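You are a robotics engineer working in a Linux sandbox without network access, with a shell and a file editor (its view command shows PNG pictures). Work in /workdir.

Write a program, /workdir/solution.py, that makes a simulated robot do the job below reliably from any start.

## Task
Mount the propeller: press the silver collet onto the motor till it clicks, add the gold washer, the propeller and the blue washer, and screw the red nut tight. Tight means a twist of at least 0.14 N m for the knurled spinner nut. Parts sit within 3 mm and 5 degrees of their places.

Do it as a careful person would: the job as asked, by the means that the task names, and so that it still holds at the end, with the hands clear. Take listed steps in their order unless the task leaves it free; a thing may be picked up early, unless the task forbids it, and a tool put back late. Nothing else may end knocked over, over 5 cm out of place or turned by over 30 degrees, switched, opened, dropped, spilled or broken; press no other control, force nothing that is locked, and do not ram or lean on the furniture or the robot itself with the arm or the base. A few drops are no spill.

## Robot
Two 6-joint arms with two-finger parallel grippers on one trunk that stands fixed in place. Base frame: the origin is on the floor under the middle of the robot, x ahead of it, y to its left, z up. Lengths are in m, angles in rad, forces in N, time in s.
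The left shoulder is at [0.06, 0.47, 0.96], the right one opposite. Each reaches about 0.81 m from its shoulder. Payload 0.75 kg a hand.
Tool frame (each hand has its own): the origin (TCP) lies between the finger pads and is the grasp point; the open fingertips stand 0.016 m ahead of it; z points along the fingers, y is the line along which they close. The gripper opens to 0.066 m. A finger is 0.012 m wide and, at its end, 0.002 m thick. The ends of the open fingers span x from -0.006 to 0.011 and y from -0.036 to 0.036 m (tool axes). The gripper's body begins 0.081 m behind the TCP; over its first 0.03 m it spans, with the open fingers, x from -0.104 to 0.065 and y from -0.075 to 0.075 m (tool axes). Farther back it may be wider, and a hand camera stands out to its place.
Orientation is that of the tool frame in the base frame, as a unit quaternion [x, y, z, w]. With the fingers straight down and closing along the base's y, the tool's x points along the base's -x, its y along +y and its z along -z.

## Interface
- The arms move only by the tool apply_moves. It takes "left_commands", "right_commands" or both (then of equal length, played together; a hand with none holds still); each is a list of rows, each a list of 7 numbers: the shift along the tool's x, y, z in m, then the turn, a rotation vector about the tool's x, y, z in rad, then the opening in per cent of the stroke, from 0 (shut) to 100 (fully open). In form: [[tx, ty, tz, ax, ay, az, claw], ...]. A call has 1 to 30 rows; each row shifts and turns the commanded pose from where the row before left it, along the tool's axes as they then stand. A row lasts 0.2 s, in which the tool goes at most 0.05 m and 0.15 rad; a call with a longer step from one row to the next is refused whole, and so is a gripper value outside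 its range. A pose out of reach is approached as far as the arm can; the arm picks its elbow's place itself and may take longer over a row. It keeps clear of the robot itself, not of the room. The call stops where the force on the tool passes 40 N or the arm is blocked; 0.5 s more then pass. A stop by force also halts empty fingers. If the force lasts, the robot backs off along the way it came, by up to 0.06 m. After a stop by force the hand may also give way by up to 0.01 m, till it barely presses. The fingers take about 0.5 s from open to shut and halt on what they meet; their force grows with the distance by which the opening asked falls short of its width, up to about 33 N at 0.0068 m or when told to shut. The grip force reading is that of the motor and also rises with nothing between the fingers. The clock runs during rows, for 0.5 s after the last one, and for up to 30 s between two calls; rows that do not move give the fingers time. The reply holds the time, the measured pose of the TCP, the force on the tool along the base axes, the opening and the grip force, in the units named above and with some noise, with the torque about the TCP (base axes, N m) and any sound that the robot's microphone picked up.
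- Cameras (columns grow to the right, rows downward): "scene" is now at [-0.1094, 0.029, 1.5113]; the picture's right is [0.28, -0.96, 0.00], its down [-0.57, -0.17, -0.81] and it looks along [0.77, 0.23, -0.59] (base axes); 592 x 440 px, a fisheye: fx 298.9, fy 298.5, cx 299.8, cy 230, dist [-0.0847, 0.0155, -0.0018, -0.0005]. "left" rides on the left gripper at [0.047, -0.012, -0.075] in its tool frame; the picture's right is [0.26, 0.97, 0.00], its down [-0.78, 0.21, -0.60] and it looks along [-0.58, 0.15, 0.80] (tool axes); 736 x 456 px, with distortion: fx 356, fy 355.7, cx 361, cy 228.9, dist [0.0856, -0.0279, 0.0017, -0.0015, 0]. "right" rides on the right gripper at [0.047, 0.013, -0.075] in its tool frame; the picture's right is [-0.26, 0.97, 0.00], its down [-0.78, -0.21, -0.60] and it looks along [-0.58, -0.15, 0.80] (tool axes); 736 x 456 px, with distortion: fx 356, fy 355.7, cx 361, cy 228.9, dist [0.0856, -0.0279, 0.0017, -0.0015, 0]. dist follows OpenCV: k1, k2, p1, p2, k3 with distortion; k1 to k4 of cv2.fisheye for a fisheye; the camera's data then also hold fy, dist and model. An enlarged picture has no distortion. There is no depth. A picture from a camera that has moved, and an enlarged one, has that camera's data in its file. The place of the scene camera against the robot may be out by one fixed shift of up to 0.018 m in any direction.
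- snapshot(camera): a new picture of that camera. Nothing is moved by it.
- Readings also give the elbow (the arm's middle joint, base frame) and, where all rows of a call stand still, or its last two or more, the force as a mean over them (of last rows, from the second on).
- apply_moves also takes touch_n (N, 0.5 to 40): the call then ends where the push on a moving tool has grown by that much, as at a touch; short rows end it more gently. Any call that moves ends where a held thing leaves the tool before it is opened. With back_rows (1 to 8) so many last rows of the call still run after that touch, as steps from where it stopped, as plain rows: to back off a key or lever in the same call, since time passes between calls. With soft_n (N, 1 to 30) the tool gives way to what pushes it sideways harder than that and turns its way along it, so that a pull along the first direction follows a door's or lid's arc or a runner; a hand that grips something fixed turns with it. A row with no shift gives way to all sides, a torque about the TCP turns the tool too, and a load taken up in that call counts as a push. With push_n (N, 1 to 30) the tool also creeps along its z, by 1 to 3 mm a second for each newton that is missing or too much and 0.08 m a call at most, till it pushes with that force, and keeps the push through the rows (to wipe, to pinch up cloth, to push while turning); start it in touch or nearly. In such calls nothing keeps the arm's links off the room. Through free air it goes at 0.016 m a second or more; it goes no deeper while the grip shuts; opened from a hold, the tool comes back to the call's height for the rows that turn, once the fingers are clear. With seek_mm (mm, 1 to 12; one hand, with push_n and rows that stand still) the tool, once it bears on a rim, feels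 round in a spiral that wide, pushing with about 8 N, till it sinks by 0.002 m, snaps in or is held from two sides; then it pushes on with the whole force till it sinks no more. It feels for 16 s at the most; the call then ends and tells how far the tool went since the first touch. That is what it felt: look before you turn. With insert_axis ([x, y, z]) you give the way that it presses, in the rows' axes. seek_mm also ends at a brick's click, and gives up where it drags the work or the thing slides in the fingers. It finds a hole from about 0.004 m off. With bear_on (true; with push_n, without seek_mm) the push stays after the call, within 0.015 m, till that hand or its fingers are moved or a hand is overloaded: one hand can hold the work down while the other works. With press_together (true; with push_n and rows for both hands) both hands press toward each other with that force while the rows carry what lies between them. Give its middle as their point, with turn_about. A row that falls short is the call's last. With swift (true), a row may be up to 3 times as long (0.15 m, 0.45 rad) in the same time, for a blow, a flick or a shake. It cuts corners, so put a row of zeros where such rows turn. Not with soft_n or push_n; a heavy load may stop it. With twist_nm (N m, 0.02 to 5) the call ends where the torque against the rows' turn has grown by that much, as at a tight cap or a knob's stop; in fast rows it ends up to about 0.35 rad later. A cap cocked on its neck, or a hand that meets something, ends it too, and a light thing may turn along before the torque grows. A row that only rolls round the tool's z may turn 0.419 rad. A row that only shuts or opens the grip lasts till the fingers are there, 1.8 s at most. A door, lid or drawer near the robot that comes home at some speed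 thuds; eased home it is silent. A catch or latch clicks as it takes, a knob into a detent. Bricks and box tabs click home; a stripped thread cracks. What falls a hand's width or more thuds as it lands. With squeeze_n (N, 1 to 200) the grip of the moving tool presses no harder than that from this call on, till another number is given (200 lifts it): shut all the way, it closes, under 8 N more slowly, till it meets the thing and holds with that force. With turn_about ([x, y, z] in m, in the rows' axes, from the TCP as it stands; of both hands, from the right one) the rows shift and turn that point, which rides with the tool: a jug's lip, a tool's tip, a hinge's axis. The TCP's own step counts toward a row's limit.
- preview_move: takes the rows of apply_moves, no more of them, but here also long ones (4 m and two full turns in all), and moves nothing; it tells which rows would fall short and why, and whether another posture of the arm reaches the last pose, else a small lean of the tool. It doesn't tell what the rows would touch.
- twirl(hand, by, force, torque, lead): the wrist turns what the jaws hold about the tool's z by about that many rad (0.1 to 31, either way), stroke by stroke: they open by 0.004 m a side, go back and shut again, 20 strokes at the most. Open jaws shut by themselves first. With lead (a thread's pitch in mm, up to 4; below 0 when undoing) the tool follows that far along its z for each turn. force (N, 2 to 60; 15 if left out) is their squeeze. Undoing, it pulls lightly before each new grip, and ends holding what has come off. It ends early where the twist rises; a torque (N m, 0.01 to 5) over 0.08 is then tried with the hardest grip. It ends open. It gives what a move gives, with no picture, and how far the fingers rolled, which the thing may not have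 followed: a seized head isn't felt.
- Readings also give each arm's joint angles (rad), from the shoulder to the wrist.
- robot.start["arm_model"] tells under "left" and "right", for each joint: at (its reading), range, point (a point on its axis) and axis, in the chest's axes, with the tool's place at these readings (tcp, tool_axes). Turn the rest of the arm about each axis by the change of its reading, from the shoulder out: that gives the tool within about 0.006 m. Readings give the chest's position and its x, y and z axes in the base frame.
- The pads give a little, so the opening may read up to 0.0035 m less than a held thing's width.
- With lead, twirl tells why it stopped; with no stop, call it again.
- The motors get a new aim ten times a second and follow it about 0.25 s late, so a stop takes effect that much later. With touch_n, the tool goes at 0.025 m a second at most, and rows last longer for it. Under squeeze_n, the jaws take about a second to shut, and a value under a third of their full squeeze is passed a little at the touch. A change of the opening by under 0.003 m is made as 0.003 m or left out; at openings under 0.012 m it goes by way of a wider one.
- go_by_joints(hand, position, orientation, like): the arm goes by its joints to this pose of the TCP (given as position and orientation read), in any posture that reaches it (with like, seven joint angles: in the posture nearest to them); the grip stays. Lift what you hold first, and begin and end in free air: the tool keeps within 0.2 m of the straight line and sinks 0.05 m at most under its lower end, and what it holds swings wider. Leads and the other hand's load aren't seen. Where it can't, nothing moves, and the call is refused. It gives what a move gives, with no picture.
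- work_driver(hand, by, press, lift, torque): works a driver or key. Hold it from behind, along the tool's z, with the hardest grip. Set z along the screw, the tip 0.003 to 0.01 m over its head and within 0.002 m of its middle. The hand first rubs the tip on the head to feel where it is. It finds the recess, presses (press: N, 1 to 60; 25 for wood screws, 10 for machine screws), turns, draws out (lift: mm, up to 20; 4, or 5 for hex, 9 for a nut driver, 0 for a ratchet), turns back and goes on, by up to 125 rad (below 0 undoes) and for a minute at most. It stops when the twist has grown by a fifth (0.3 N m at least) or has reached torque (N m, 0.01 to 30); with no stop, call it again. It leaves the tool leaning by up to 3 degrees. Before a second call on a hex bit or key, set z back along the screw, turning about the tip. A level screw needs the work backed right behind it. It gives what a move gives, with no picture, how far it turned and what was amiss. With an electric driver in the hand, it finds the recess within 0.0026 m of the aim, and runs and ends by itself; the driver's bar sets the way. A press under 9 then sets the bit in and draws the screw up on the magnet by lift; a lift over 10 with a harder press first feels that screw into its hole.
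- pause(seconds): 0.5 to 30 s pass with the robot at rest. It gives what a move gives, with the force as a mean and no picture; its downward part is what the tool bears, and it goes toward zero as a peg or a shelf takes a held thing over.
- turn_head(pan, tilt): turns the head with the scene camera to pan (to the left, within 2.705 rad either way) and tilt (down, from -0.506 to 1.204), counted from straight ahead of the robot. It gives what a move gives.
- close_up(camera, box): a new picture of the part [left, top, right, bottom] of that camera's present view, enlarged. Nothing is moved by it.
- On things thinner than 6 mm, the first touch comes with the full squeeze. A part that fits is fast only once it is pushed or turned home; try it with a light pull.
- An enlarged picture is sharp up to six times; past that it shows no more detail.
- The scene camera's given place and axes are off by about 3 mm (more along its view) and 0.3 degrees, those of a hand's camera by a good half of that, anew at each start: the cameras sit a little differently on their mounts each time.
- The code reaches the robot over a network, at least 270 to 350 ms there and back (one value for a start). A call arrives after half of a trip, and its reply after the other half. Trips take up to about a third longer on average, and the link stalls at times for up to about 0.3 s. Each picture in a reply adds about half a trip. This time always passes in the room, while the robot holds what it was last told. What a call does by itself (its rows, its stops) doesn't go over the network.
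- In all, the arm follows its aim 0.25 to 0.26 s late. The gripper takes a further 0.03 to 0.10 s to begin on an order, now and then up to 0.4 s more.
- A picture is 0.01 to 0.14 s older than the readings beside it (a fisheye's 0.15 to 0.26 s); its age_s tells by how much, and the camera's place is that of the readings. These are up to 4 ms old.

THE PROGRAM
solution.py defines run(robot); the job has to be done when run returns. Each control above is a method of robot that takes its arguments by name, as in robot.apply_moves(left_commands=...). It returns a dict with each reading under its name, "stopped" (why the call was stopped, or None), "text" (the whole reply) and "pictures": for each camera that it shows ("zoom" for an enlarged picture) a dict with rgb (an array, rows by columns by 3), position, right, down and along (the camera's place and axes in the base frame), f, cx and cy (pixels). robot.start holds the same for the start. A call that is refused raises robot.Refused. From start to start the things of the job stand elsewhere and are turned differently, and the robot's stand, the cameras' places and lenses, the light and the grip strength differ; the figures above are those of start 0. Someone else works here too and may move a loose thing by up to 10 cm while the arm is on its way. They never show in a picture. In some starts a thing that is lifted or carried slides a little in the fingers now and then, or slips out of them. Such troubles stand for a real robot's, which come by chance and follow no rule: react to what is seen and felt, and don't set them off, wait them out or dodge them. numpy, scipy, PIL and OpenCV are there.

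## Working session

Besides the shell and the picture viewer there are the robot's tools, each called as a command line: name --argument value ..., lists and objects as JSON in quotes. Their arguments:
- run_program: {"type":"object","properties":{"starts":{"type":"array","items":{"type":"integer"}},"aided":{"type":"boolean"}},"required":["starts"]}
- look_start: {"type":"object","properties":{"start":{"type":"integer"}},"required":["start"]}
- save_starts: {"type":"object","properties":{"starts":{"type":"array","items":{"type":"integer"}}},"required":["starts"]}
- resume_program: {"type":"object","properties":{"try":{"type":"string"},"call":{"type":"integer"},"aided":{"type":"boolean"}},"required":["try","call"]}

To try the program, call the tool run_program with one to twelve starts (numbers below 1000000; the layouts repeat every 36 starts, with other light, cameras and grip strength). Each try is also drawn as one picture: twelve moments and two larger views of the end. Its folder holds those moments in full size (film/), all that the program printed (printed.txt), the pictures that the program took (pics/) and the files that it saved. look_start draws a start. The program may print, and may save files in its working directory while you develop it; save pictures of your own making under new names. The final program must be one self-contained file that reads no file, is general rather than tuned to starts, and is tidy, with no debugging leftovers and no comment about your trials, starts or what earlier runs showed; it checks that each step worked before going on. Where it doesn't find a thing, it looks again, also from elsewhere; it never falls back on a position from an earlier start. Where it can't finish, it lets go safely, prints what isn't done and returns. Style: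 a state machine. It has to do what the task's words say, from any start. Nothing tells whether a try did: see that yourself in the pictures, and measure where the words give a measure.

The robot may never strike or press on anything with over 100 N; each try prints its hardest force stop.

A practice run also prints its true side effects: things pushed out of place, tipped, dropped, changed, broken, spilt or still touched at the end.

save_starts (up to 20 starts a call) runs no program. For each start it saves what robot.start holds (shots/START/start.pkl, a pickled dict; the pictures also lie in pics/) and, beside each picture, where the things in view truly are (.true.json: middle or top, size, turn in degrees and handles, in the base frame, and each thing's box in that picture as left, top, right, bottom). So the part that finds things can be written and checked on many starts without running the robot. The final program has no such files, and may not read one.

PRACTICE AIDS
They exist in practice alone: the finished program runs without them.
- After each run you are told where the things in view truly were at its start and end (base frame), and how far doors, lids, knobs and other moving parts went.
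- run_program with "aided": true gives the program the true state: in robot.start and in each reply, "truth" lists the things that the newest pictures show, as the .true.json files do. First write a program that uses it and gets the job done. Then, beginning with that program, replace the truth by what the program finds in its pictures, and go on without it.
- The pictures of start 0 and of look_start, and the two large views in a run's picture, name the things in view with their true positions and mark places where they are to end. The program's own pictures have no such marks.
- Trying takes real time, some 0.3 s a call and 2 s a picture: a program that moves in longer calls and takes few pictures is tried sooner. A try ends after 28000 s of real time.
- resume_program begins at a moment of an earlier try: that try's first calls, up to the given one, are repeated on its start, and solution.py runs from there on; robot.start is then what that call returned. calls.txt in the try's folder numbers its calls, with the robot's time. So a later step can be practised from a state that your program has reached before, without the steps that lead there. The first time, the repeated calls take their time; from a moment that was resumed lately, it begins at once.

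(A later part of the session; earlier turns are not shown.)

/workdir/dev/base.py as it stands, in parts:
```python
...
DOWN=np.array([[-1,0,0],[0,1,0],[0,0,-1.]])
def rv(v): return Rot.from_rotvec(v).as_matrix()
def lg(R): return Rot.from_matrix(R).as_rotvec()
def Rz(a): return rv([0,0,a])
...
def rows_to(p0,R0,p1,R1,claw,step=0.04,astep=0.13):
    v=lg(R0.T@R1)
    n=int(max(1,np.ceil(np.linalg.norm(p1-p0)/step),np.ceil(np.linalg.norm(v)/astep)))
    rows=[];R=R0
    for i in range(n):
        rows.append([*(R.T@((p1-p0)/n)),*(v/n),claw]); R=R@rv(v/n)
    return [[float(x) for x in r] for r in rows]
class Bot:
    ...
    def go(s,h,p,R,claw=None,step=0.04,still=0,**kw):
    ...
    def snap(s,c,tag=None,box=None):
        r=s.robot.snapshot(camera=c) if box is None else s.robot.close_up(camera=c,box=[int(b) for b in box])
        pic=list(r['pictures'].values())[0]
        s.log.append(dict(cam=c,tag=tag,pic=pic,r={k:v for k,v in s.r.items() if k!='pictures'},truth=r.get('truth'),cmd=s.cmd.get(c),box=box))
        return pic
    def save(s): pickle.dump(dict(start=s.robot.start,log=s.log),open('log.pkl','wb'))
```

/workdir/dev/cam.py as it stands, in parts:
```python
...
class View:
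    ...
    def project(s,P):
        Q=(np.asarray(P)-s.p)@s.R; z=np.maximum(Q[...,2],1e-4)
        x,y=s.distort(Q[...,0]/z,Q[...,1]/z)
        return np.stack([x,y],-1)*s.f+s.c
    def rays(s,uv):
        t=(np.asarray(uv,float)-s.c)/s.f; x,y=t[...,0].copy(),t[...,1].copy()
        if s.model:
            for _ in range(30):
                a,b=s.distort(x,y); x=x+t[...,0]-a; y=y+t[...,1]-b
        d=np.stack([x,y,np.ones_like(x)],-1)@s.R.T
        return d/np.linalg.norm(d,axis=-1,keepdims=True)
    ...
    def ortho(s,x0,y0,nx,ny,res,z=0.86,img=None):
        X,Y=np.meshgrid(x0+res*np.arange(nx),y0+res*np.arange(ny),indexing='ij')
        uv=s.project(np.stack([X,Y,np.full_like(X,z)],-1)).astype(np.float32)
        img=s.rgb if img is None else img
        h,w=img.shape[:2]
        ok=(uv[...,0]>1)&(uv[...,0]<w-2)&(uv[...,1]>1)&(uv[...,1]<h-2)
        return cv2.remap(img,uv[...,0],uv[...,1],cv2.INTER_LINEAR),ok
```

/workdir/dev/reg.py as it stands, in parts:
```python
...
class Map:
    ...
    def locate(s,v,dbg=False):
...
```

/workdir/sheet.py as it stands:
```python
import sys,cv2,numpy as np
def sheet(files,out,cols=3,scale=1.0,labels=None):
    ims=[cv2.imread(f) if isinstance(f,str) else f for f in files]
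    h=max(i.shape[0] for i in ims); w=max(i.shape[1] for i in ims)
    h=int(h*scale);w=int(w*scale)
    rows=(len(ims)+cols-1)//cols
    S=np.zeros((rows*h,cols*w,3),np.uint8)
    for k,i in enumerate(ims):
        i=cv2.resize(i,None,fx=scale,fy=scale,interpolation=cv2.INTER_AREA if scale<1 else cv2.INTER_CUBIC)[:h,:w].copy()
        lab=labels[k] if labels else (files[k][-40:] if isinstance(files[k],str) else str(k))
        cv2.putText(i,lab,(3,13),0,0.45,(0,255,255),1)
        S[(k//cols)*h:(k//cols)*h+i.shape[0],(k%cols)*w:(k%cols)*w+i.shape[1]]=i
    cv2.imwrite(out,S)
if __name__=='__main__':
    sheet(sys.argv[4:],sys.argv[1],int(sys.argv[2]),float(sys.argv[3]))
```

```bash
cd /workdir; python3 sheet.py v/a.png 3 0.85 $(ls runs/006_start0/pics/*zoom.png | tail -n +4)
```

```text
(no output)
```

View /workdir/v/a.png

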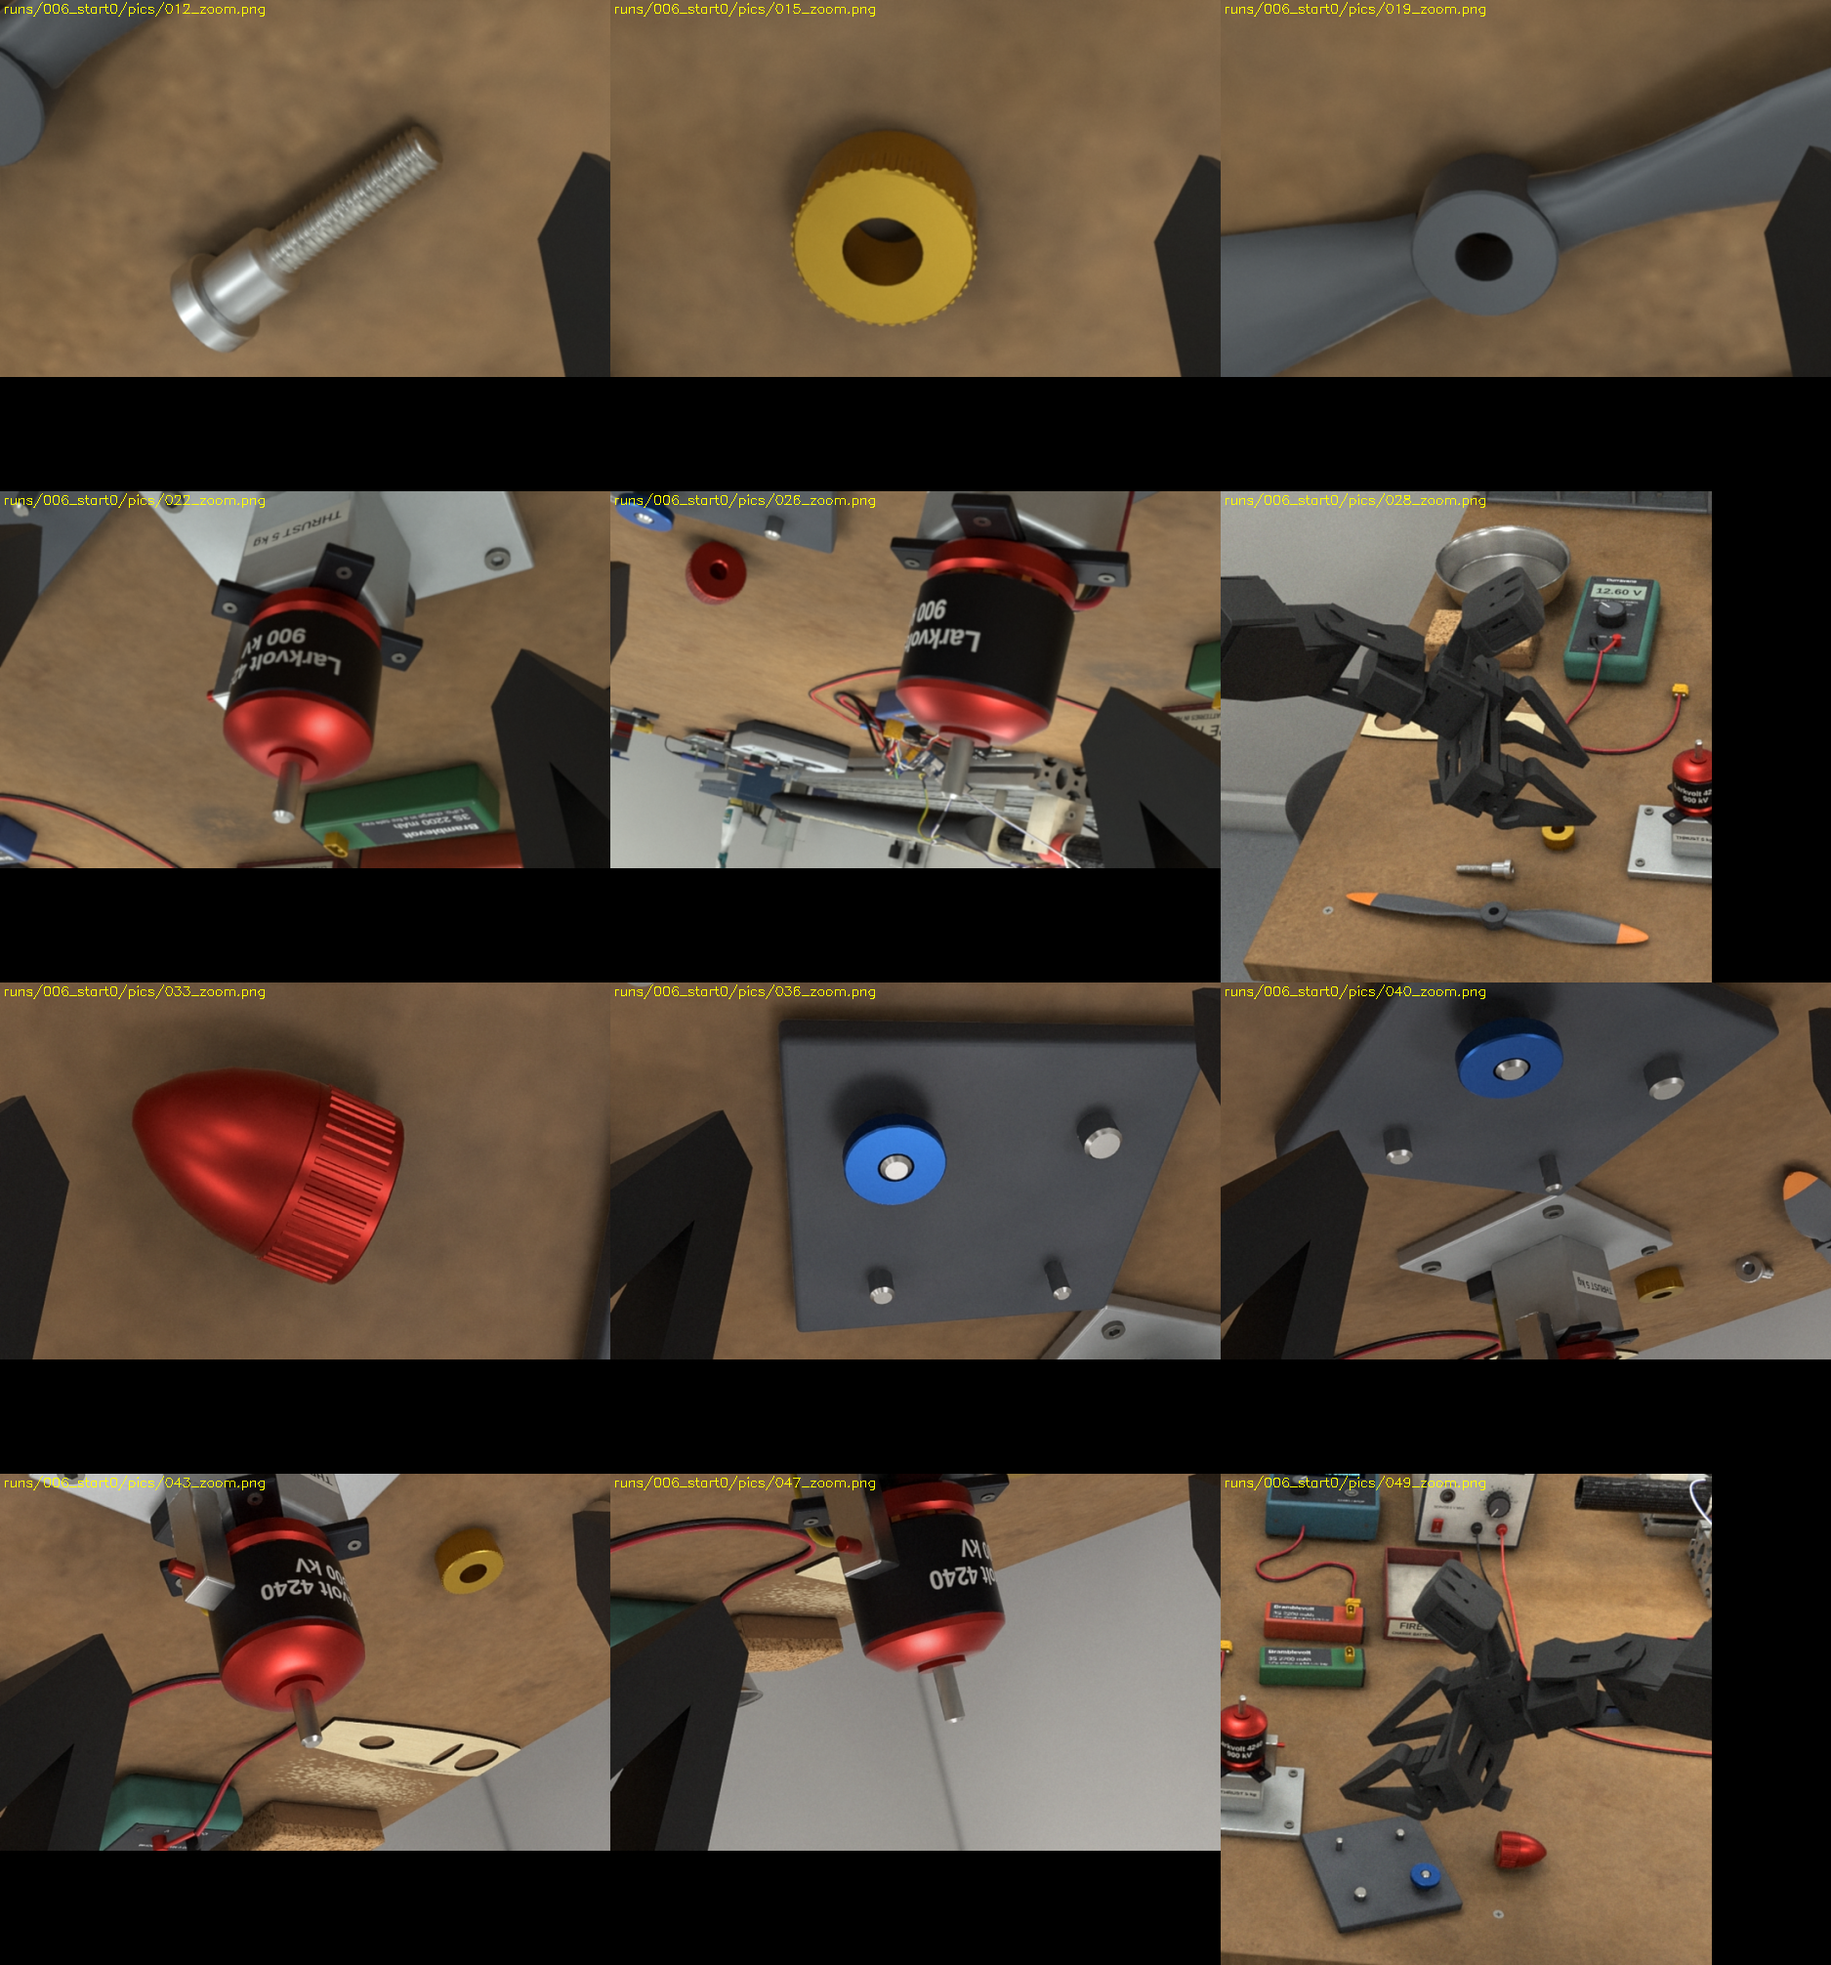

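```bash
cd /workdir; cat > dev/t7.py <<'E'
import sys,time; sys.path.insert(0,'/workdir/dev'); sys.path.insert(0,'/workdir')
from base import *; from cam import *; from reg import *; from sheet import sheet
np.set_printoptions(suppress=True,linewidth=200)
# start 0: corrected scene views + located hand views
tilt=np.radians([-0.29,-0.107,0])
L=pickle.load(open('/workdir/runs/006_start0/log.pkl','rb'))['log']
L5=pickle.load(open('/workdir/runs/005_start0/log.pkl','rb'))['log']
SV=[View(e['pic']) for e in L[:3]+L5[1:7]]
for v in SV: v.R=rv(tilt)@v.R
mp=Map(SV,(0.30,-0.35,450,800,0.001))
V=[]
for k,e in enumerate(L):
    if e['cam']=='scene' or e['box'] is not None: continue
    v=View(e['pic']); p0,R0=v.p.copy(),v.R.copy(); n,med,sd=mp.locate(v)
    z=View(L[k+1]['pic']); 
    print(k,e['tag'],n,med,(v.p-p0).round(4),(z.p-p0).round(4),np.degrees(lg(z.R@R0.T)).round(2))
    z.R=v.R@R0.T@z.R; z.p=v.p+z.p-p0
    V.append((e['tag'],v,z))
pickle.dump((SV,V),open('/workdir/dev/geo.pkl','wb'))
v=SV[1]
o,_=v.ortho(0.40,-0.03,700,800,0.0002,z=0.868)
o2,_=SV[0].ortho(0.36,0.05,700,1600,0.0002,z=0.866); o3,_=v.ortho(0.36,0.05,700,1600,0.0002,z=0.866)
sheet([o[...,::-1],np.maximum(o2,o3)[:,:800,::-1]],'/workdir/v/a.png',2)
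E
python3 dev/t7.py
```

```text
3 collet 382 0.0002900828011790518 [0.0162 0.0028 0.003 ] [0.0001 0.     0.    ] [-0.01 -0.02  0.  ]
5 gold 372 0.00028058692874724587 [0.0172 0.0033 0.0039] [0.0001 0.     0.    ] [-0. -0. -0.]
7 prop 350 0.00024424708657918486 [0.0157 0.0047 0.0035] [0. 0. 0.] [0. 0. 0.]
9 motor 406 0.00033430957535081937 [0.017  0.0038 0.0002] [ 0.0001 -0.0001  0.0001] [-0.01 -0.02 -0.  ]
11 motor 178 0.0006002923941768244 [ 0.016  -0.0029  0.0016] [-0.0001  0.0001 -0.0001] [ 0.01  0.02 -0.  ]
15 nut 466 0.00022193136620826524 [ 0.0089 -0.0095  0.0034] [0.     0.0001 0.    ] [ 0.01 -0.   -0.  ]
17 blue 396 0.0003046023863235469 [ 0.0073 -0.0076  0.0046] [ 0.     -0.0001  0.    ] [ 0. -0.  0.]
19 blue 91 0.0004487903283636231 [ 0.0084 -0.0077  0.0053] [0. 0. 0.] [-0.   -0.   -0.01]
21 motor 462 0.00030349550013268357 [ 0.0088 -0.0086  0.0055] [0.     0.     0.0001] [ 0.01 -0.01 -0.  ]
23 motor 15 0.0014726584663014308 [ 0.0085 -0.0019  0.0093] [-0.0001 -0.0001  0.    ] [-0.  0. -0.]
```

View /workdir/v/a.png

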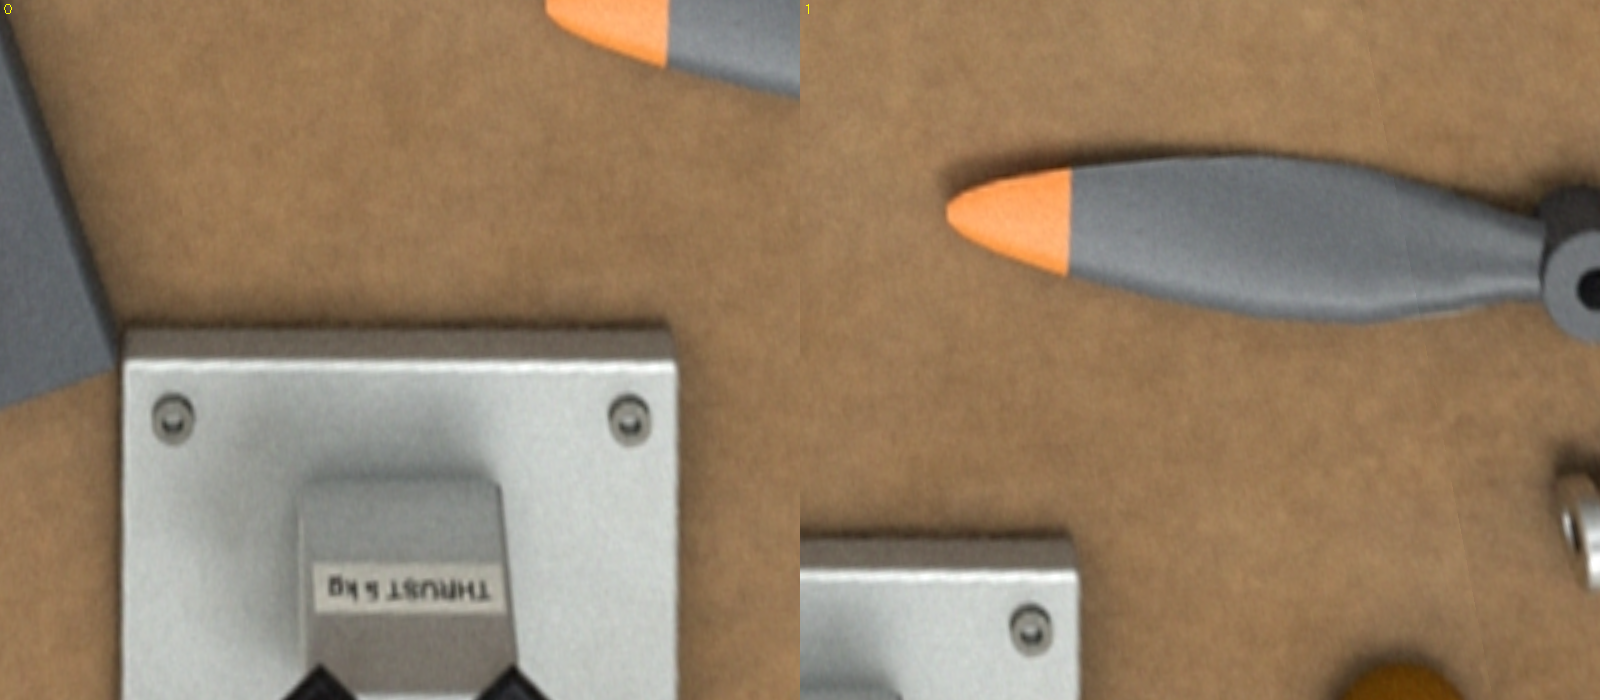

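```bash
cd /workdir; cat > dev/t8.py <<'E'
import sys,time; sys.path.insert(0,'/workdir/dev'); sys.path.insert(0,'/workdir')
from base import *; from cam import *; from reg import *; from sheet import sheet
np.set_printoptions(suppress=True,linewidth=200)
SV,V=pickle.load(open('/workdir/dev/geo.pkl','rb'))
c0=np.array([0.45,0,0.86])
for v in SV+[x for t in V for x in t[1:]]: v.p=c0+(v.p-c0)*0.987+[-0.013,0.0,0]
pickle.dump((SV,V),open('/workdir/dev/geo2.pkl','wb'))
def tri(obs):
    A=np.zeros((3,3));b=np.zeros(3)
    for v,uv in obs:
        d=v.rays(np.array(uv,float)); P=np.eye(3)-np.outer(d,d); A+=P;b+=P@v.p
    X=np.linalg.solve(A,b); return X,[ (v.project(X)-uv).round(1) for v,uv in obs]
k=1875/1853/0.85
def px(x,y,c,r): return [x*k-c*736,y*k-r*503/0.85]
tip=tri([(V[3][2],px(287,826,0,1)),(V[8][2],px(316,1760,0,3)),(SV[1],[873-592,189])]); print('tip',tip)
def slab(v,c,a,r0,r1,z0,z1,res=0.0001):
    u=np.cross(a,v.p-c); u/=np.linalg.norm(u)
    Z,R=np.meshgrid(np.arange(z1,z0,-res),np.arange(r0,r1,res),indexing='ij')
    uv=v.project(c+Z[...,None]*a+R[...,None]*u).astype(np.float32)
    im=cv2.remap(v.rgb,uv[...,0],uv[...,1],cv2.INTER_CUBIC)[...,::-1].copy()
    for z in np.arange(np.ceil(z0/0.005)*0.005,z1,0.005):
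        y=int(round((z1-z)/res)); cv2.line(im,(0,y),(15,y),(0,255,0)); cv2.putText(im,'%d'%round(z*1e3),(16,y+4),0,0.35,(0,255,0))
    for r in np.arange(np.ceil(r0/0.005)*0.005,r1,0.005):
        x=int(round((r-r0)/res)); cv2.line(im,(x,im.shape[0]-15),(x,im.shape[0]),(0,255,0))
    return im
c=tip[0].copy(); c[2]=0.86; a=np.array([0,0,1.])
ims=[slab(V[i][2],c,a,-0.03,0.03,0.04,0.125) for i in(3,4,8)]
sheet(ims,'/workdir/v/a.png',3)
E
python3 dev/t8.py
```

```text
tip (array([0.4933898 , 0.04827869, 0.9713969 ]), [array([-20.8, -40.7]), array([ 12. , -38.3]), array([ -1.8, -40.4])])
```

View /workdir/v/a.png

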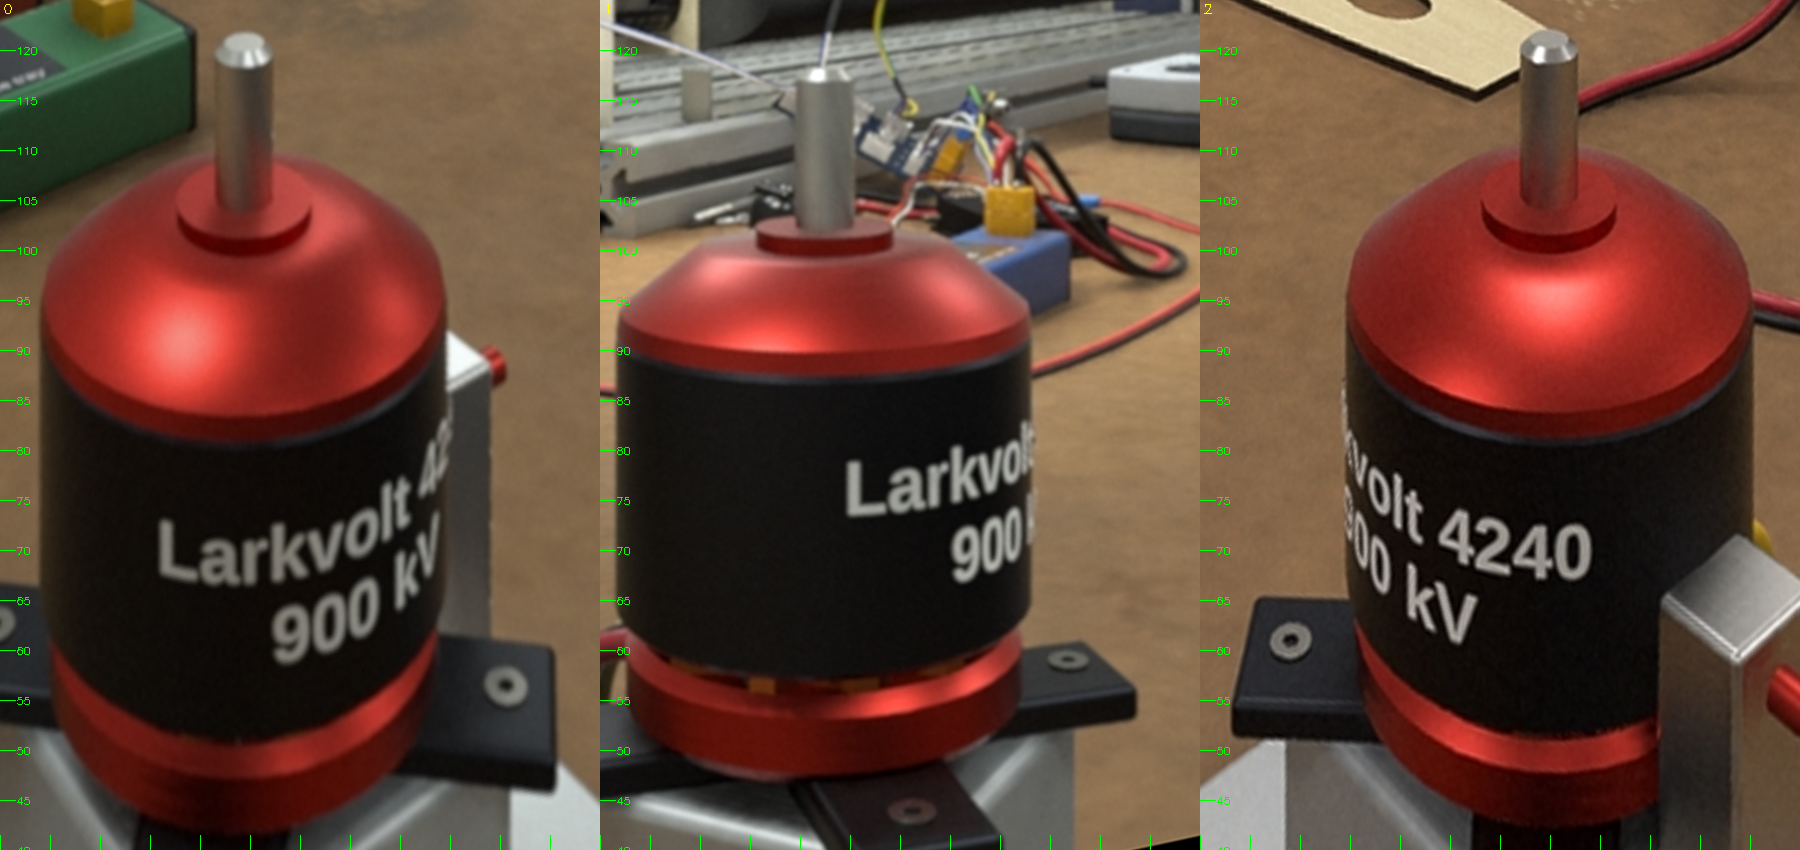

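```bash
cd /workdir; df -h . | tail -1; rm runs/005_start1/log.pkl; cat > solution.py <<'E'
import sys,os; sys.path.insert(0,'/workdir/dev')
from base import *
from cam import View
import io,contextlib
def lean_pose(h,p,lean,roll=0):
    sg=1 if h=='left' else -1
    az=np.arctan2(p[1]-sg*0.47,p[0]-0.06)
    return Rz(az)@rv([0,np.pi-lean,0])@Rz(roll)
def main(robot):
    b=Bot(robot)
    rl=rows_to(*b.cmd['left'],np.array([0.25,0.58,1.12]),DOWN,100); rr=rows_to(*b.cmd['right'],np.array([0.25,-0.58,1.12]),DOWN,100)
    n=max(len(rl),len(rr)); z=[[0,0,0,0,0,0,100]]
    b.r=robot.apply_moves(left_commands=rl+z*(n-len(rl)),right_commands=rr+z*(n-len(rr)))
    b.cmd={'left':(np.array([0.25,0.58,1.12]),DOWN),'right':(np.array([0.25,-0.58,1.12]),DOWN)}
    robot.turn_head(pan=0.1,tilt=0.85); b.r=robot.pause(seconds=0.5)
    v=View(b.snap('scene'))
    uv=v.project(np.array([[x,y,0.86] for x in(0.22,0.45,0.72) for y in(-0.45,0.05,0.58)])); lo,hi=uv.min(0),uv.max(0); print(lo,hi)
    for x in np.linspace(lo[0],hi[0]-98,4):
        for y in np.linspace(lo[1],hi[1]-98,2): b.snap('scene',box=[x,y,x+98,y+98])
    for h,sg in(('left',1),('right',-1)):
        for p,lean,roll in(([0.36,sg*0.28,1.06],0.0,-sg*0.5),([0.36,sg*0.08,1.06],0.3,sg*0.6),([0.46,sg*0.2,1.04],0.5,-sg*1.3)):
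            b.go(h,p,lean_pose(h,p,lean,roll),still=2); b.snap(h,'cal')
        b.go(h,[0.25,sg*0.58,1.12],DOWN)
    for e in b.log: e['pic']=dict(e['pic']); e['pic']['rgb']=cv2.imencode('.png',e['pic']['rgb'])[1]
    b.save()
def run(robot):
    with contextlib.redirect_stdout(open('out.txt','w')): main(robot)
E
```

```text
/dev/vda        252G  1.9G   80G   3% /
```

run_program --starts '[0,1,2,3,4,5,6,7,8,9,10,11]' --aided true

```text
start 0: the program ran to its end; ended at 43 s after 26 calls; force stops 0; side effects: none; picture: runs/007_start0/film.png
truly, at the start (base frame, m): drive washer middle [0.502, 0.175, 0.867], turned 157.0 degrees; propeller middle [0.403, 0.21, 0.866], turned -94.0 degrees; prop washer middle [0.416, -0.102, 0.881], turned -70.0 degrees; collet middle [0.455, 0.23, 0.866], turned 167.0 degrees; knurled spinner nut middle [0.458, -0.183, 0.875], turned -91.0 degrees; peg block middle [0.432, -0.067, 0.872], turned -70.0 degrees
truly, at the end (base frame, m): drive washer middle [0.502, 0.175, 0.867], turned 157.0 degrees; propeller middle [0.403, 0.21, 0.866], turned -94.0 degrees; collet middle [0.455, 0.23, 0.866], turned 167.0 degrees; knurled spinner nut middle [0.458, -0.183, 0.875], turned -91.0 degrees
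truly, parts that move: multimeter dial turns from -50 (shut) to 50 (open) degrees: -50 at the start, -50 to -50 on the way, -50 at the end

start 1: the program ran to its end; ended at 45 s after 26 calls; force stops 0; side effects: none; picture: runs/007_start1/film.png
truly, at the start (base frame, m): drive washer middle [0.416, 0.204, 0.869], turned 25.0 degrees; propeller middle [0.433, 0.305, 0.867], turned 71.0 degrees; prop washer middle [0.418, -0.03, 0.881], turned -107.0 degrees; collet middle [0.491, -0.128, 0.866], turned -92.0 degrees; knurled spinner nut middle [0.372, -0.036, 0.875], turned -49.0 degrees; peg block middle [0.452, -0.012, 0.872], turned -107.0 degrees; multimeter lead middle [0.665, 0.198, 0.868]
truly, at the end (base frame, m): drive washer middle [0.416, 0.204, 0.869], turned 25.0 degrees; propeller middle [0.433, 0.305, 0.867], turned 71.0 degrees; knurled spinner nut middle [0.372, -0.036, 0.875], turned -49.0 degrees
truly, parts that move: multimeter dial turns from -50 (shut) to 50 (open) degrees: -50 at the start, -50 to -50 on the way, -50 at the end; tweezers prong turns from 0 (shut) to 5 (open) degrees: -0 at the start, -0 to -0 on the way, -0 at the end

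start 2: the program ran to its end; ended at 43 s after 26 calls; force stops 0; side effects: none; picture: runs/007_start2/film.png
truly, at the start (base frame, m): drive washer middle [0.445, 0.16, 0.867], turned 84.0 degrees; propeller middle [0.277, 0.221, 0.866], turned -100.0 degrees; prop washer middle [0.316, -0.198, 0.881], turned -110.0 degrees; collet middle [0.275, 0.024, 0.866], turned -131.0 degrees; knurled spinner nut middle [0.261, -0.224, 0.875], turned -122.0 degrees; peg block middle [0.351, -0.182, 0.872], turned -110.0 degrees; multimeter lead middle [0.565, 0.097, 0.868]; spare wing rib middle [0.55, 0.255, 0.862], turned -87.0 degrees; flight battery middle [0.59, -0.05, 0.876], turned -86.0 degrees
truly, at the end (base frame, m): drive washer middle [0.445, 0.16, 0.867], turned 84.0 degrees; propeller middle [0.277, 0.221, 0.866], turned -100.0 degrees; prop washer middle [0.316, -0.198, 0.881], turned -110.0 degrees; collet middle [0.275, 0.024, 0.866], turned -131.0 degrees; knurled spinner nut middle [0.261, -0.224, 0.875], turned -122.0 degrees; battery plug middle [0.566, -0.424, 0.894], turned -90.0 degrees; black battery lead middle [0.598, -0.534, 0.871]; red battery lead middle [0.601, -0.527, 0.871]; flight controller middle [0.613, -0.538, 0.869], turned 46.0 degrees; flight battery middle [0.566, -0.388, 0.876], turned -90.0 degrees; yellow data tail middle [0.635, -0.564, 0.895]; teal data tail middle [0.635, -0.566, 0.893]; lilac data tail middle [0.636, -0.564, 0.891]; blue tape wrap middle [0.619, -0.639, 0.863], turned -166.0 degrees
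truly, parts that move: multimeter dial turns from -50 (shut) to 50 (open) degrees: -50 at the start, -50 to -50 on the way, -50 at the end

start 3: the program ran to its end; ended at 41 s after 26 calls; force stops 0; side effects: none; picture: runs/007_start3/film.png
truly, at the start (base frame, m): drive washer middle [0.358, 0.158, 0.867], turned 143.0 degrees; propeller middle [0.319, 0.333, 0.866], turned -104.0 degrees; prop washer middle [0.344, 0.016, 0.881], turned -90.0 degrees; collet middle [0.392, 0.375, 0.866], turned -174.0 degrees; knurled spinner nut middle [0.415, 0.097, 0.885], turned 51.0 degrees; spare wing rib middle [0.6, 0.405, 0.862], turned -87.0 degrees; multimeter lead middle [0.615, 0.248, 0.868]
truly, at the end (base frame, m): drive washer middle [0.358, 0.158, 0.867], turned 143.0 degrees; propeller middle [0.319, 0.333, 0.866], turned -104.0 degrees; prop washer middle [0.344, 0.016, 0.881], turned -90.0 degrees; collet middle [0.392, 0.375, 0.866], turned -174.0 degrees; knurled spinner nut middle [0.415, 0.097, 0.885], turned 51.0 degrees
truly, parts that move: multimeter dial turns from -50 (shut) to 50 (open) degrees: -50 at the start, -50 to -50 on the way, -50 at the end

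start 4: the program ran to its end; ended at 42 s after 26 calls; force stops 0; side effects: none; picture: runs/007_start4/film.png
truly, at the start (base frame, m): drive washer middle [0.279, 0.209, 0.867], turned -53.0 degrees; propeller middle [0.327, 0.288, 0.866], turned -83.0 degrees; collet middle [0.384, -0.07, 0.866], turned 173.0 degrees; knurled spinner nut middle [0.399, 0.153, 0.883], turned 62.0 degrees; spare wing rib middle [0.55, 0.355, 0.862], turned -87.0 degrees; multimeter lead middle [0.565, 0.198, 0.868]; black battery lead middle [0.598, -0.434, 0.871]; red battery lead middle [0.601, -0.427, 0.871]; multimeter plug middle [0.623, 0.14, 0.864], turned 21.0 degrees; flight controller middle [0.613, -0.438, 0.869], turned 46.0 degrees; yellow data tail middle [0.635, -0.464, 0.895]; teal data tail middle [0.635, -0.466, 0.893]; lilac data tail middle [0.637, -0.463, 0.891]; sanding block middle [0.678, 0.355, 0.875], turned -88.0 degrees; flight battery middle [0.566, -0.288, 0.876], turned -90.0 degrees; multimeter dial middle [0.696, 0.22, 0.902], turned to -50.0 degrees (shut -50.0, open 50.0)
truly, at the end (base frame, m): drive washer middle [0.279, 0.209, 0.867], turned -53.0 degrees; propeller middle [0.327, 0.288, 0.866], turned -83.0 degrees; collet middle [0.384, -0.07, 0.866], turned 173.0 degrees; knurled spinner nut middle [0.399, 0.153, 0.883], turned 62.0 degrees; black battery lead middle [0.598, -0.434, 0.871]; transmitter switch middle [0.579, -0.795, 0.905], turned to -12.0 degrees (shut -12.0, open 12.0); blue tape wrap middle [0.619, -0.539, 0.863], turned -166.0 degrees; spare wing rib middle [0.55, 0.355, 0.862], turned -87.0 degrees
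truly, parts that move: multimeter dial turns from -50 (shut) to 50 (open) degrees: -50 at the start, -50 to -50 on the way, -50 at the end; transmitter switch turns from -12 (shut) to 12 (open) degrees: -12 at the start, -12 to -12 on the way, -12 at the end; tweezers prong turns from 0 (shut) to 5 (open) degrees: -0 at the start, -0 to -0 on the way, -0 at the end

start 5: the program ran to its end; ended at 43 s after 26 calls; force stops 0; side effects: none; picture: runs/007_start5/film.png
truly, at the start (base frame, m): drive washer middle [0.361, 0.184, 0.872], turned 44.0 degrees; propeller middle [0.343, 0.163, 0.866], turned -110.0 degrees; prop washer middle [0.333, -0.103, 0.881], turned -97.0 degrees; collet middle [0.33, -0.208, 0.866], turned -93.0 degrees; knurled spinner nut middle [0.463, -0.102, 0.875], turned -19.0 degrees; peg block middle [0.363, -0.08, 0.872], turned -97.0 degrees; multimeter lead middle [0.565, 0.147, 0.868]; flight battery middle [0.59, 0.0, 0.876], turned -86.0 degrees; multimeter plug middle [0.623, 0.09, 0.864], turned 21.0 degrees; spare wing rib middle [0.55, 0.305, 0.862], turned -87.0 degrees
truly, at the end (base frame, m): drive washer middle [0.361, 0.184, 0.872], turned 44.0 degrees; propeller middle [0.343, 0.163, 0.866], turned -110.0 degrees; prop washer middle [0.333, -0.103, 0.881], turned -97.0 degrees; collet middle [0.33, -0.208, 0.866], turned -93.0 degrees; knurled spinner nut middle [0.463, -0.102, 0.875], turned -19.0 degrees; black battery lead middle [0.598, -0.484, 0.871]; battery plug middle [0.566, -0.374, 0.894], turned -90.0 degrees; red battery lead middle [0.601, -0.477, 0.871]; flight controller middle [0.613, -0.488, 0.869], turned 46.0 degrees; blue tape wrap middle [0.619, -0.589,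 0.863], turned -166.0 degrees; yellow data tail middle [0.635, -0.514, 0.895]; teal data tail middle [0.635, -0.516, 0.893]
truly, parts that move: multimeter dial turns from -50 (shut) to 50 (open) degrees: -50 at the start, -50 to -50 on the way, -50 at the end

start 6: the program ran to its end; ended at 45 s after 26 calls; force stops 0; side effects: none; picture: runs/007_start6/film.png
truly, at the start (base frame, m): drive washer middle [0.476, 0.217, 0.872], turned -59.0 degrees; propeller middle [0.455, 0.369, 0.866], turned -63.0 degrees; prop washer middle [0.507, -0.007, 0.881], turned -76.0 degrees; collet middle [0.381, 0.047, 0.866], turned -160.0 degrees; knurled spinner nut middle [0.483, -0.072, 0.875], turned 1.0 degrees; peg block middle [0.526, 0.026, 0.872], turned -76.0 degrees
truly, at the end (base frame, m): drive washer middle [0.476, 0.217, 0.872], turned -59.0 degrees; propeller middle [0.455, 0.369, 0.866], turned -63.0 degrees; collet middle [0.381, 0.047, 0.866], turned -160.0 degrees; knurled spinner nut middle [0.483, -0.072, 0.875], turned 1.0 degrees
truly, parts that move: multimeter dial turns from -50 (shut) to 50 (open) degrees: -50 at the start, -50 to -50 on the way, -50 at the end

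start 7: the program ran to its end; ended at 41 s after 26 calls; force stops 0; side effects: none; picture: runs/007_start7/film.png
truly, at the start (base frame, m): drive washer middle [0.342, 0.263, 0.867], turned -16.0 degrees; propeller middle [0.424, 0.309, 0.866], turned -102.0 degrees; prop washer middle [0.401, 0.011, 0.881], turned -115.0 degrees; collet middle [0.426, 0.218, 0.869], turned 99.0 degrees; knurled spinner nut middle [0.396, 0.175, 0.874], turned 68.0 degrees; spare wing rib middle [0.6, 0.405, 0.862], turned -87.0 degrees; multimeter lead middle [0.615, 0.248, 0.868]; sanding block middle [0.728, 0.405, 0.875], turned -88.0 degrees
truly, at the end (base frame, m): drive washer middle [0.342, 0.263, 0.867], turned -16.0 degrees; propeller middle [0.424, 0.309, 0.866], turned -102.0 degrees; collet middle [0.426, 0.218, 0.869], turned 99.0 degrees; knurled spinner nut middle [0.396, 0.175, 0.874], turned 68.0 degrees
truly, parts that move: multimeter dial turns from -50 (shut) to 50 (open) degrees: -50 at the start, -50 to -50 on the way, -50 at the end

start 8: the program ran to its end; ended at 42 s after 26 calls; force stops 0; side effects: none; picture: runs/007_start8/film.png
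truly, at the start (base frame, m): drive washer middle [0.368, -0.26, 0.867], turned 72.0 degrees; propeller middle [0.349, 0.184, 0.866], turned -131.0 degrees; prop washer middle [0.293, -0.162, 0.881], turned -90.0 degrees; collet middle [0.398, -0.137, 0.866], turned -85.0 degrees; knurled spinner nut middle [0.245, -0.047, 0.875], turned 154.0 degrees; peg block middle [0.32, -0.135, 0.872], turned -90.0 degrees; flight battery middle [0.516, -0.388, 0.876], turned -90.0 degrees; battery plug middle [0.516, -0.424, 0.894], turned -90.0 degrees; flight battery middle [0.54, -0.05, 0.876], turned -86.0 degrees; spare wing rib middle [0.5, 0.255, 0.862], turned -87.0 degrees; long black supply lead middle [0.554, -0.38, 0.863]; long red supply lead middle [0.556, -0.385, 0.863]
truly, at the end (base frame, m): drive washer middle [0.368, -0.26, 0.867], turned 72.0 degrees; propeller middle [0.349, 0.184, 0.866], turned -131.0 degrees; prop washer middle [0.293, -0.162, 0.881], turned -90.0 degrees; collet middle [0.398, -0.137, 0.866], turned -85.0 degrees; knurled spinner nut middle [0.245, -0.047, 0.875], turned 154.0 degrees; battery plug middle [0.516, -0.424, 0.894], turned -90.0 degrees; black battery lead middle [0.548, -0.534, 0.871]; red battery lead middle [0.551, -0.527, 0.871]; flight controller middle [0.563, -0.538, 0.869], turned 46.0 degrees; yellow data tail middle [0.585, -0.564, 0.895]; teal data tail middle [0.585, -0.566, 0.893]; lilac data tail middle [0.587, -0.563, 0.891]; flight battery middle [0.516, -0.388, 0.876], turned -90.0 degrees; black heat-shrink middle [0.603, -0.599, 0.904], turned -90.0 degrees; blue tape wrap middle [0.569, -0.639, 0.863], turned -166.0 degrees; receiver plug middle [0.579, -0.584, 0.868], turned 46.0 degrees
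truly, parts that move: multimeter dial turns from -50 (shut) to 50 (open) degrees: -50 at the start, -50 to -50 on the way, -50 at the end

start 9: the program ran to its end; ended at 43 s after 26 calls; force stops 0; side effects: none; picture: runs/007_start9/film.png
truly, at the start (base frame, m): drive washer middle [0.482, -0.177, 0.867], turned -104.0 degrees; propeller middle [0.382, 0.189, 0.866], turned 91.0 degrees; prop washer middle [0.338, -0.207, 0.881], turned -80.0 degrees; collet middle [0.449, 0.073, 0.87], turned 65.0 degrees; knurled spinner nut middle [0.278, -0.053, 0.875], turned -81.0 degrees; peg block middle [0.36, -0.176, 0.872], turned -80.0 degrees; multimeter lead middle [0.565, 0.098, 0.868]; flight battery middle [0.59, -0.05, 0.876], turned -86.0 degrees; spare wing rib middle [0.55, 0.255, 0.862], turned -87.0 degrees; flight battery middle [0.566, -0.388, 0.876], turned -90.0 degrees; multimeter plug middle [0.623, 0.04, 0.864], turned 21.0 degrees
truly, at the end (base frame, m): drive washer middle [0.482, -0.177, 0.867], turned -104.0 degrees; propeller middle [0.382, 0.189, 0.866], turned 91.0 degrees; prop washer middle [0.338, -0.207, 0.881], turned -80.0 degrees; knurled spinner nut middle [0.278, -0.053, 0.875], turned -81.0 degrees; battery plug middle [0.566, -0.424, 0.894], turned -90.0 degrees; black battery lead middle [0.598, -0.534, 0.871]; red battery lead middle [0.601, -0.527, 0.871]; flight controller middle [0.613, -0.538, 0.869], turned 46.0 degrees; flight battery middle [0.566, -0.388, 0.876], turned -90.0 degrees; yellow data tail middle [0.635, -0.564, 0.895]; teal data tail middle [0.635, -0.566, 0.893]; lilac data tail middle [0.637, -0.563, 0.891]; blue tape wrap middle [0.619, -0.639, 0.863], turned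 -166.0 degrees; receiver plug middle [0.629, -0.584, 0.868], turned 46.0 degrees
truly, parts that move: multimeter dial turns from -50 (shut) to 50 (open) degrees: -50 at the start, -50 to -50 on the way, -50 at the end; tweezers prong turns from 0 (shut) to 5 (open) degrees: -0 at the start, -0 to -0 on the way, -0 at the end

start 10: the program ran to its end; ended at 42 s after 26 calls; force stops 0; side effects: none; picture: runs/007_start10/film.png
truly, at the start (base frame, m): drive washer middle [0.506, -0.02, 0.867], turned 52.0 degrees; propeller middle [0.393, 0.361, 0.866], turned -117.0 degrees; prop washer middle [0.393, 0.088, 0.881], turned -90.0 degrees; collet middle [0.446, 0.208, 0.874], turned -90.0 degrees; knurled spinner nut middle [0.312, 0.176, 0.875], turned -170.0 degrees; peg block middle [0.42, 0.115, 0.872], turned -90.0 degrees; transmitter switch middle [0.629, -0.645, 0.905], turned to -12.0 degrees (shut -12.0, open 12.0)
truly, at the end (base frame, m): drive washer middle [0.506, -0.02, 0.867], turned 52.0 degrees; propeller middle [0.393, 0.361, 0.866], turned -117.0 degrees; collet middle [0.446, 0.208, 0.874], turned -90.0 degrees; knurled spinner nut middle [0.312, 0.176, 0.875], turned -170.0 degrees; transmitter switch middle [0.629, -0.645, 0.905], turned to -12.0 degrees (shut -12.0, open 12.0); spare wing rib middle [0.6, 0.505, 0.862], turned -87.0 degrees
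truly, parts that move: transmitter switch turns from -12 (shut) to 12 (open) degrees: -12 at the start, -12 to -12 on the way, -12 at the end; multimeter dial turns from -50 (shut) to 50 (open) degrees: -50 at the start, -50 to -50 on the way, -50 at the end

start 11: the program ran to its end; ended at 42 s after 26 calls; force stops 0; side effects: none; picture: runs/007_start11/film.png
truly, at the start (base frame, m): drive washer middle [0.537, -0.166, 0.867], turned -55.0 degrees; propeller middle [0.428, 0.091, 0.866], turned 153.0 degrees; prop washer middle [0.381, -0.231, 0.881], turned -94.0 degrees; collet middle [0.395, -0.158, 0.875], turned 38.0 degrees; knurled spinner nut middle [0.358, -0.053, 0.874], turned 46.0 degrees; peg block middle [0.41, -0.206, 0.872], turned -94.0 degrees; flight battery middle [0.64, -0.1, 0.876], turned -86.0 degrees
truly, at the end (base frame, m): drive washer middle [0.537, -0.166, 0.867], turned -55.0 degrees; propeller middle [0.428, 0.091, 0.866], turned 153.0 degrees; prop washer middle [0.381, -0.231, 0.881], turned -94.0 degrees; collet middle [0.395, -0.158, 0.875], turned 38.0 degrees; knurled spinner nut middle [0.358, -0.053, 0.874], turned 46.0 degrees; battery plug middle [0.616, -0.474, 0.894], turned -90.0 degrees
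truly, parts that move: multimeter dial turns from -50 (shut) to 50 (open) degrees: -50 at the start, -50 to -50 on the way, -50 at the end
```

```bash
cd /workdir; cat runs/007_start3/out.txt; ls -l --time-style=full-iso runs/007*/{solution.py,log.pkl} | awk '{print $7,$9}'
```

```text
[118.77526868 164.97421128] [479.53956744 302.14250203]
left cmd [0.36 0.28 1.06] err [-2.4  0.4 -0.1] [ 0.6  0.2 -0.3] 12.1 [-3.9, 1.3, -1.4] 0.066 
left cmd [0.36 0.08 1.06] err [ 0.   2.9 -5.3] [ 1.4 -0.1  0.1] 16.2 [-2.8, 4.4, -2.6] 0.066 
left cmd [0.46 0.2  1.04] err [ 0.5 -1.  -7.8] [ 1.   0.7 -0.4] 21.3 [3.6, -2.3, 0.4] 0.066 
left cmd [0.25 0.58 1.12] err [-1.1 -4.  -4.4] [-0.9  0.2  0.1] 25.1 [-0.8, -0.2, -1.8] 0.066 
right cmd [ 0.36 -0.28  1.06] err [-3.4 -2.8 -2. ] [-0.5  0.3 -0. ] 28.1 [-3.2, -2.0, -1.9] 0.066 
right cmd [ 0.36 -0.08  1.06] err [ 0.7 -2.4 -3.5] [-0.8  0.1 -0.2] 32.2 [-2.3, -3.6, -1.5] 0.066 
right cmd [ 0.46 -0.2   1.04] err [ 0.6  2.6 -8.9] [-0.9  0.9  0.2] 37.3 [3.1, 1.6, 0.8] 0.066 
right cmd [ 0.25 -0.58  1.12] err [ 0.7  1.5 -6.5] [ 1.   0.5 -0.3] 41.0 [0.4, -0.8, -3.1] 0.066 
14:07:46.895731856 runs/007_start0/log.pkl
14:05:59.304522646 runs/007_start0/solution.py
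14:08:33.123731347 runs/007_start1/log.pkl
14:06:45.582620322 runs/007_start1/solution.py
14:08:26.751731417 runs/007_start10/log.pkl
14:06:40.583732587 runs/007_start10/solution.py
14:07:44.903731878 runs/007_start11/log.pkl
14:05:57.887630466 runs/007_start11/solution.py
14:09:11.211730927 runs/007_start2/log.pkl
14:07:29.626610616 runs/007_start2/solution.py
14:07:38.139731953 runs/007_start3/log.pkl
14:05:59.906121548 runs/007_start3/solution.py
14:07:43.751731891 runs/007_start4/log.pkl
14:05:57.275733064 runs/007_start4/solution.py
14:09:07.811730965 runs/007_start5/log.pkl
14:07:32.434061735 runs/007_start5/solution.py
14:09:16.687730867 runs/007_start6/log.pkl
14:07:29.885095684 runs/007_start6/solution.py
14:08:26.435731420 runs/007_start7/log.pkl
14:06:43.317771719 runs/007_start7/solution.py
14:08:31.911731360 runs/007_start8/log.pkl
14:06:40.938564003 runs/007_start8/solution.py
14:09:03.635731011 runs/007_start9/log.pkl
14:07:26.447292998 runs/007_start9/solution.py
```

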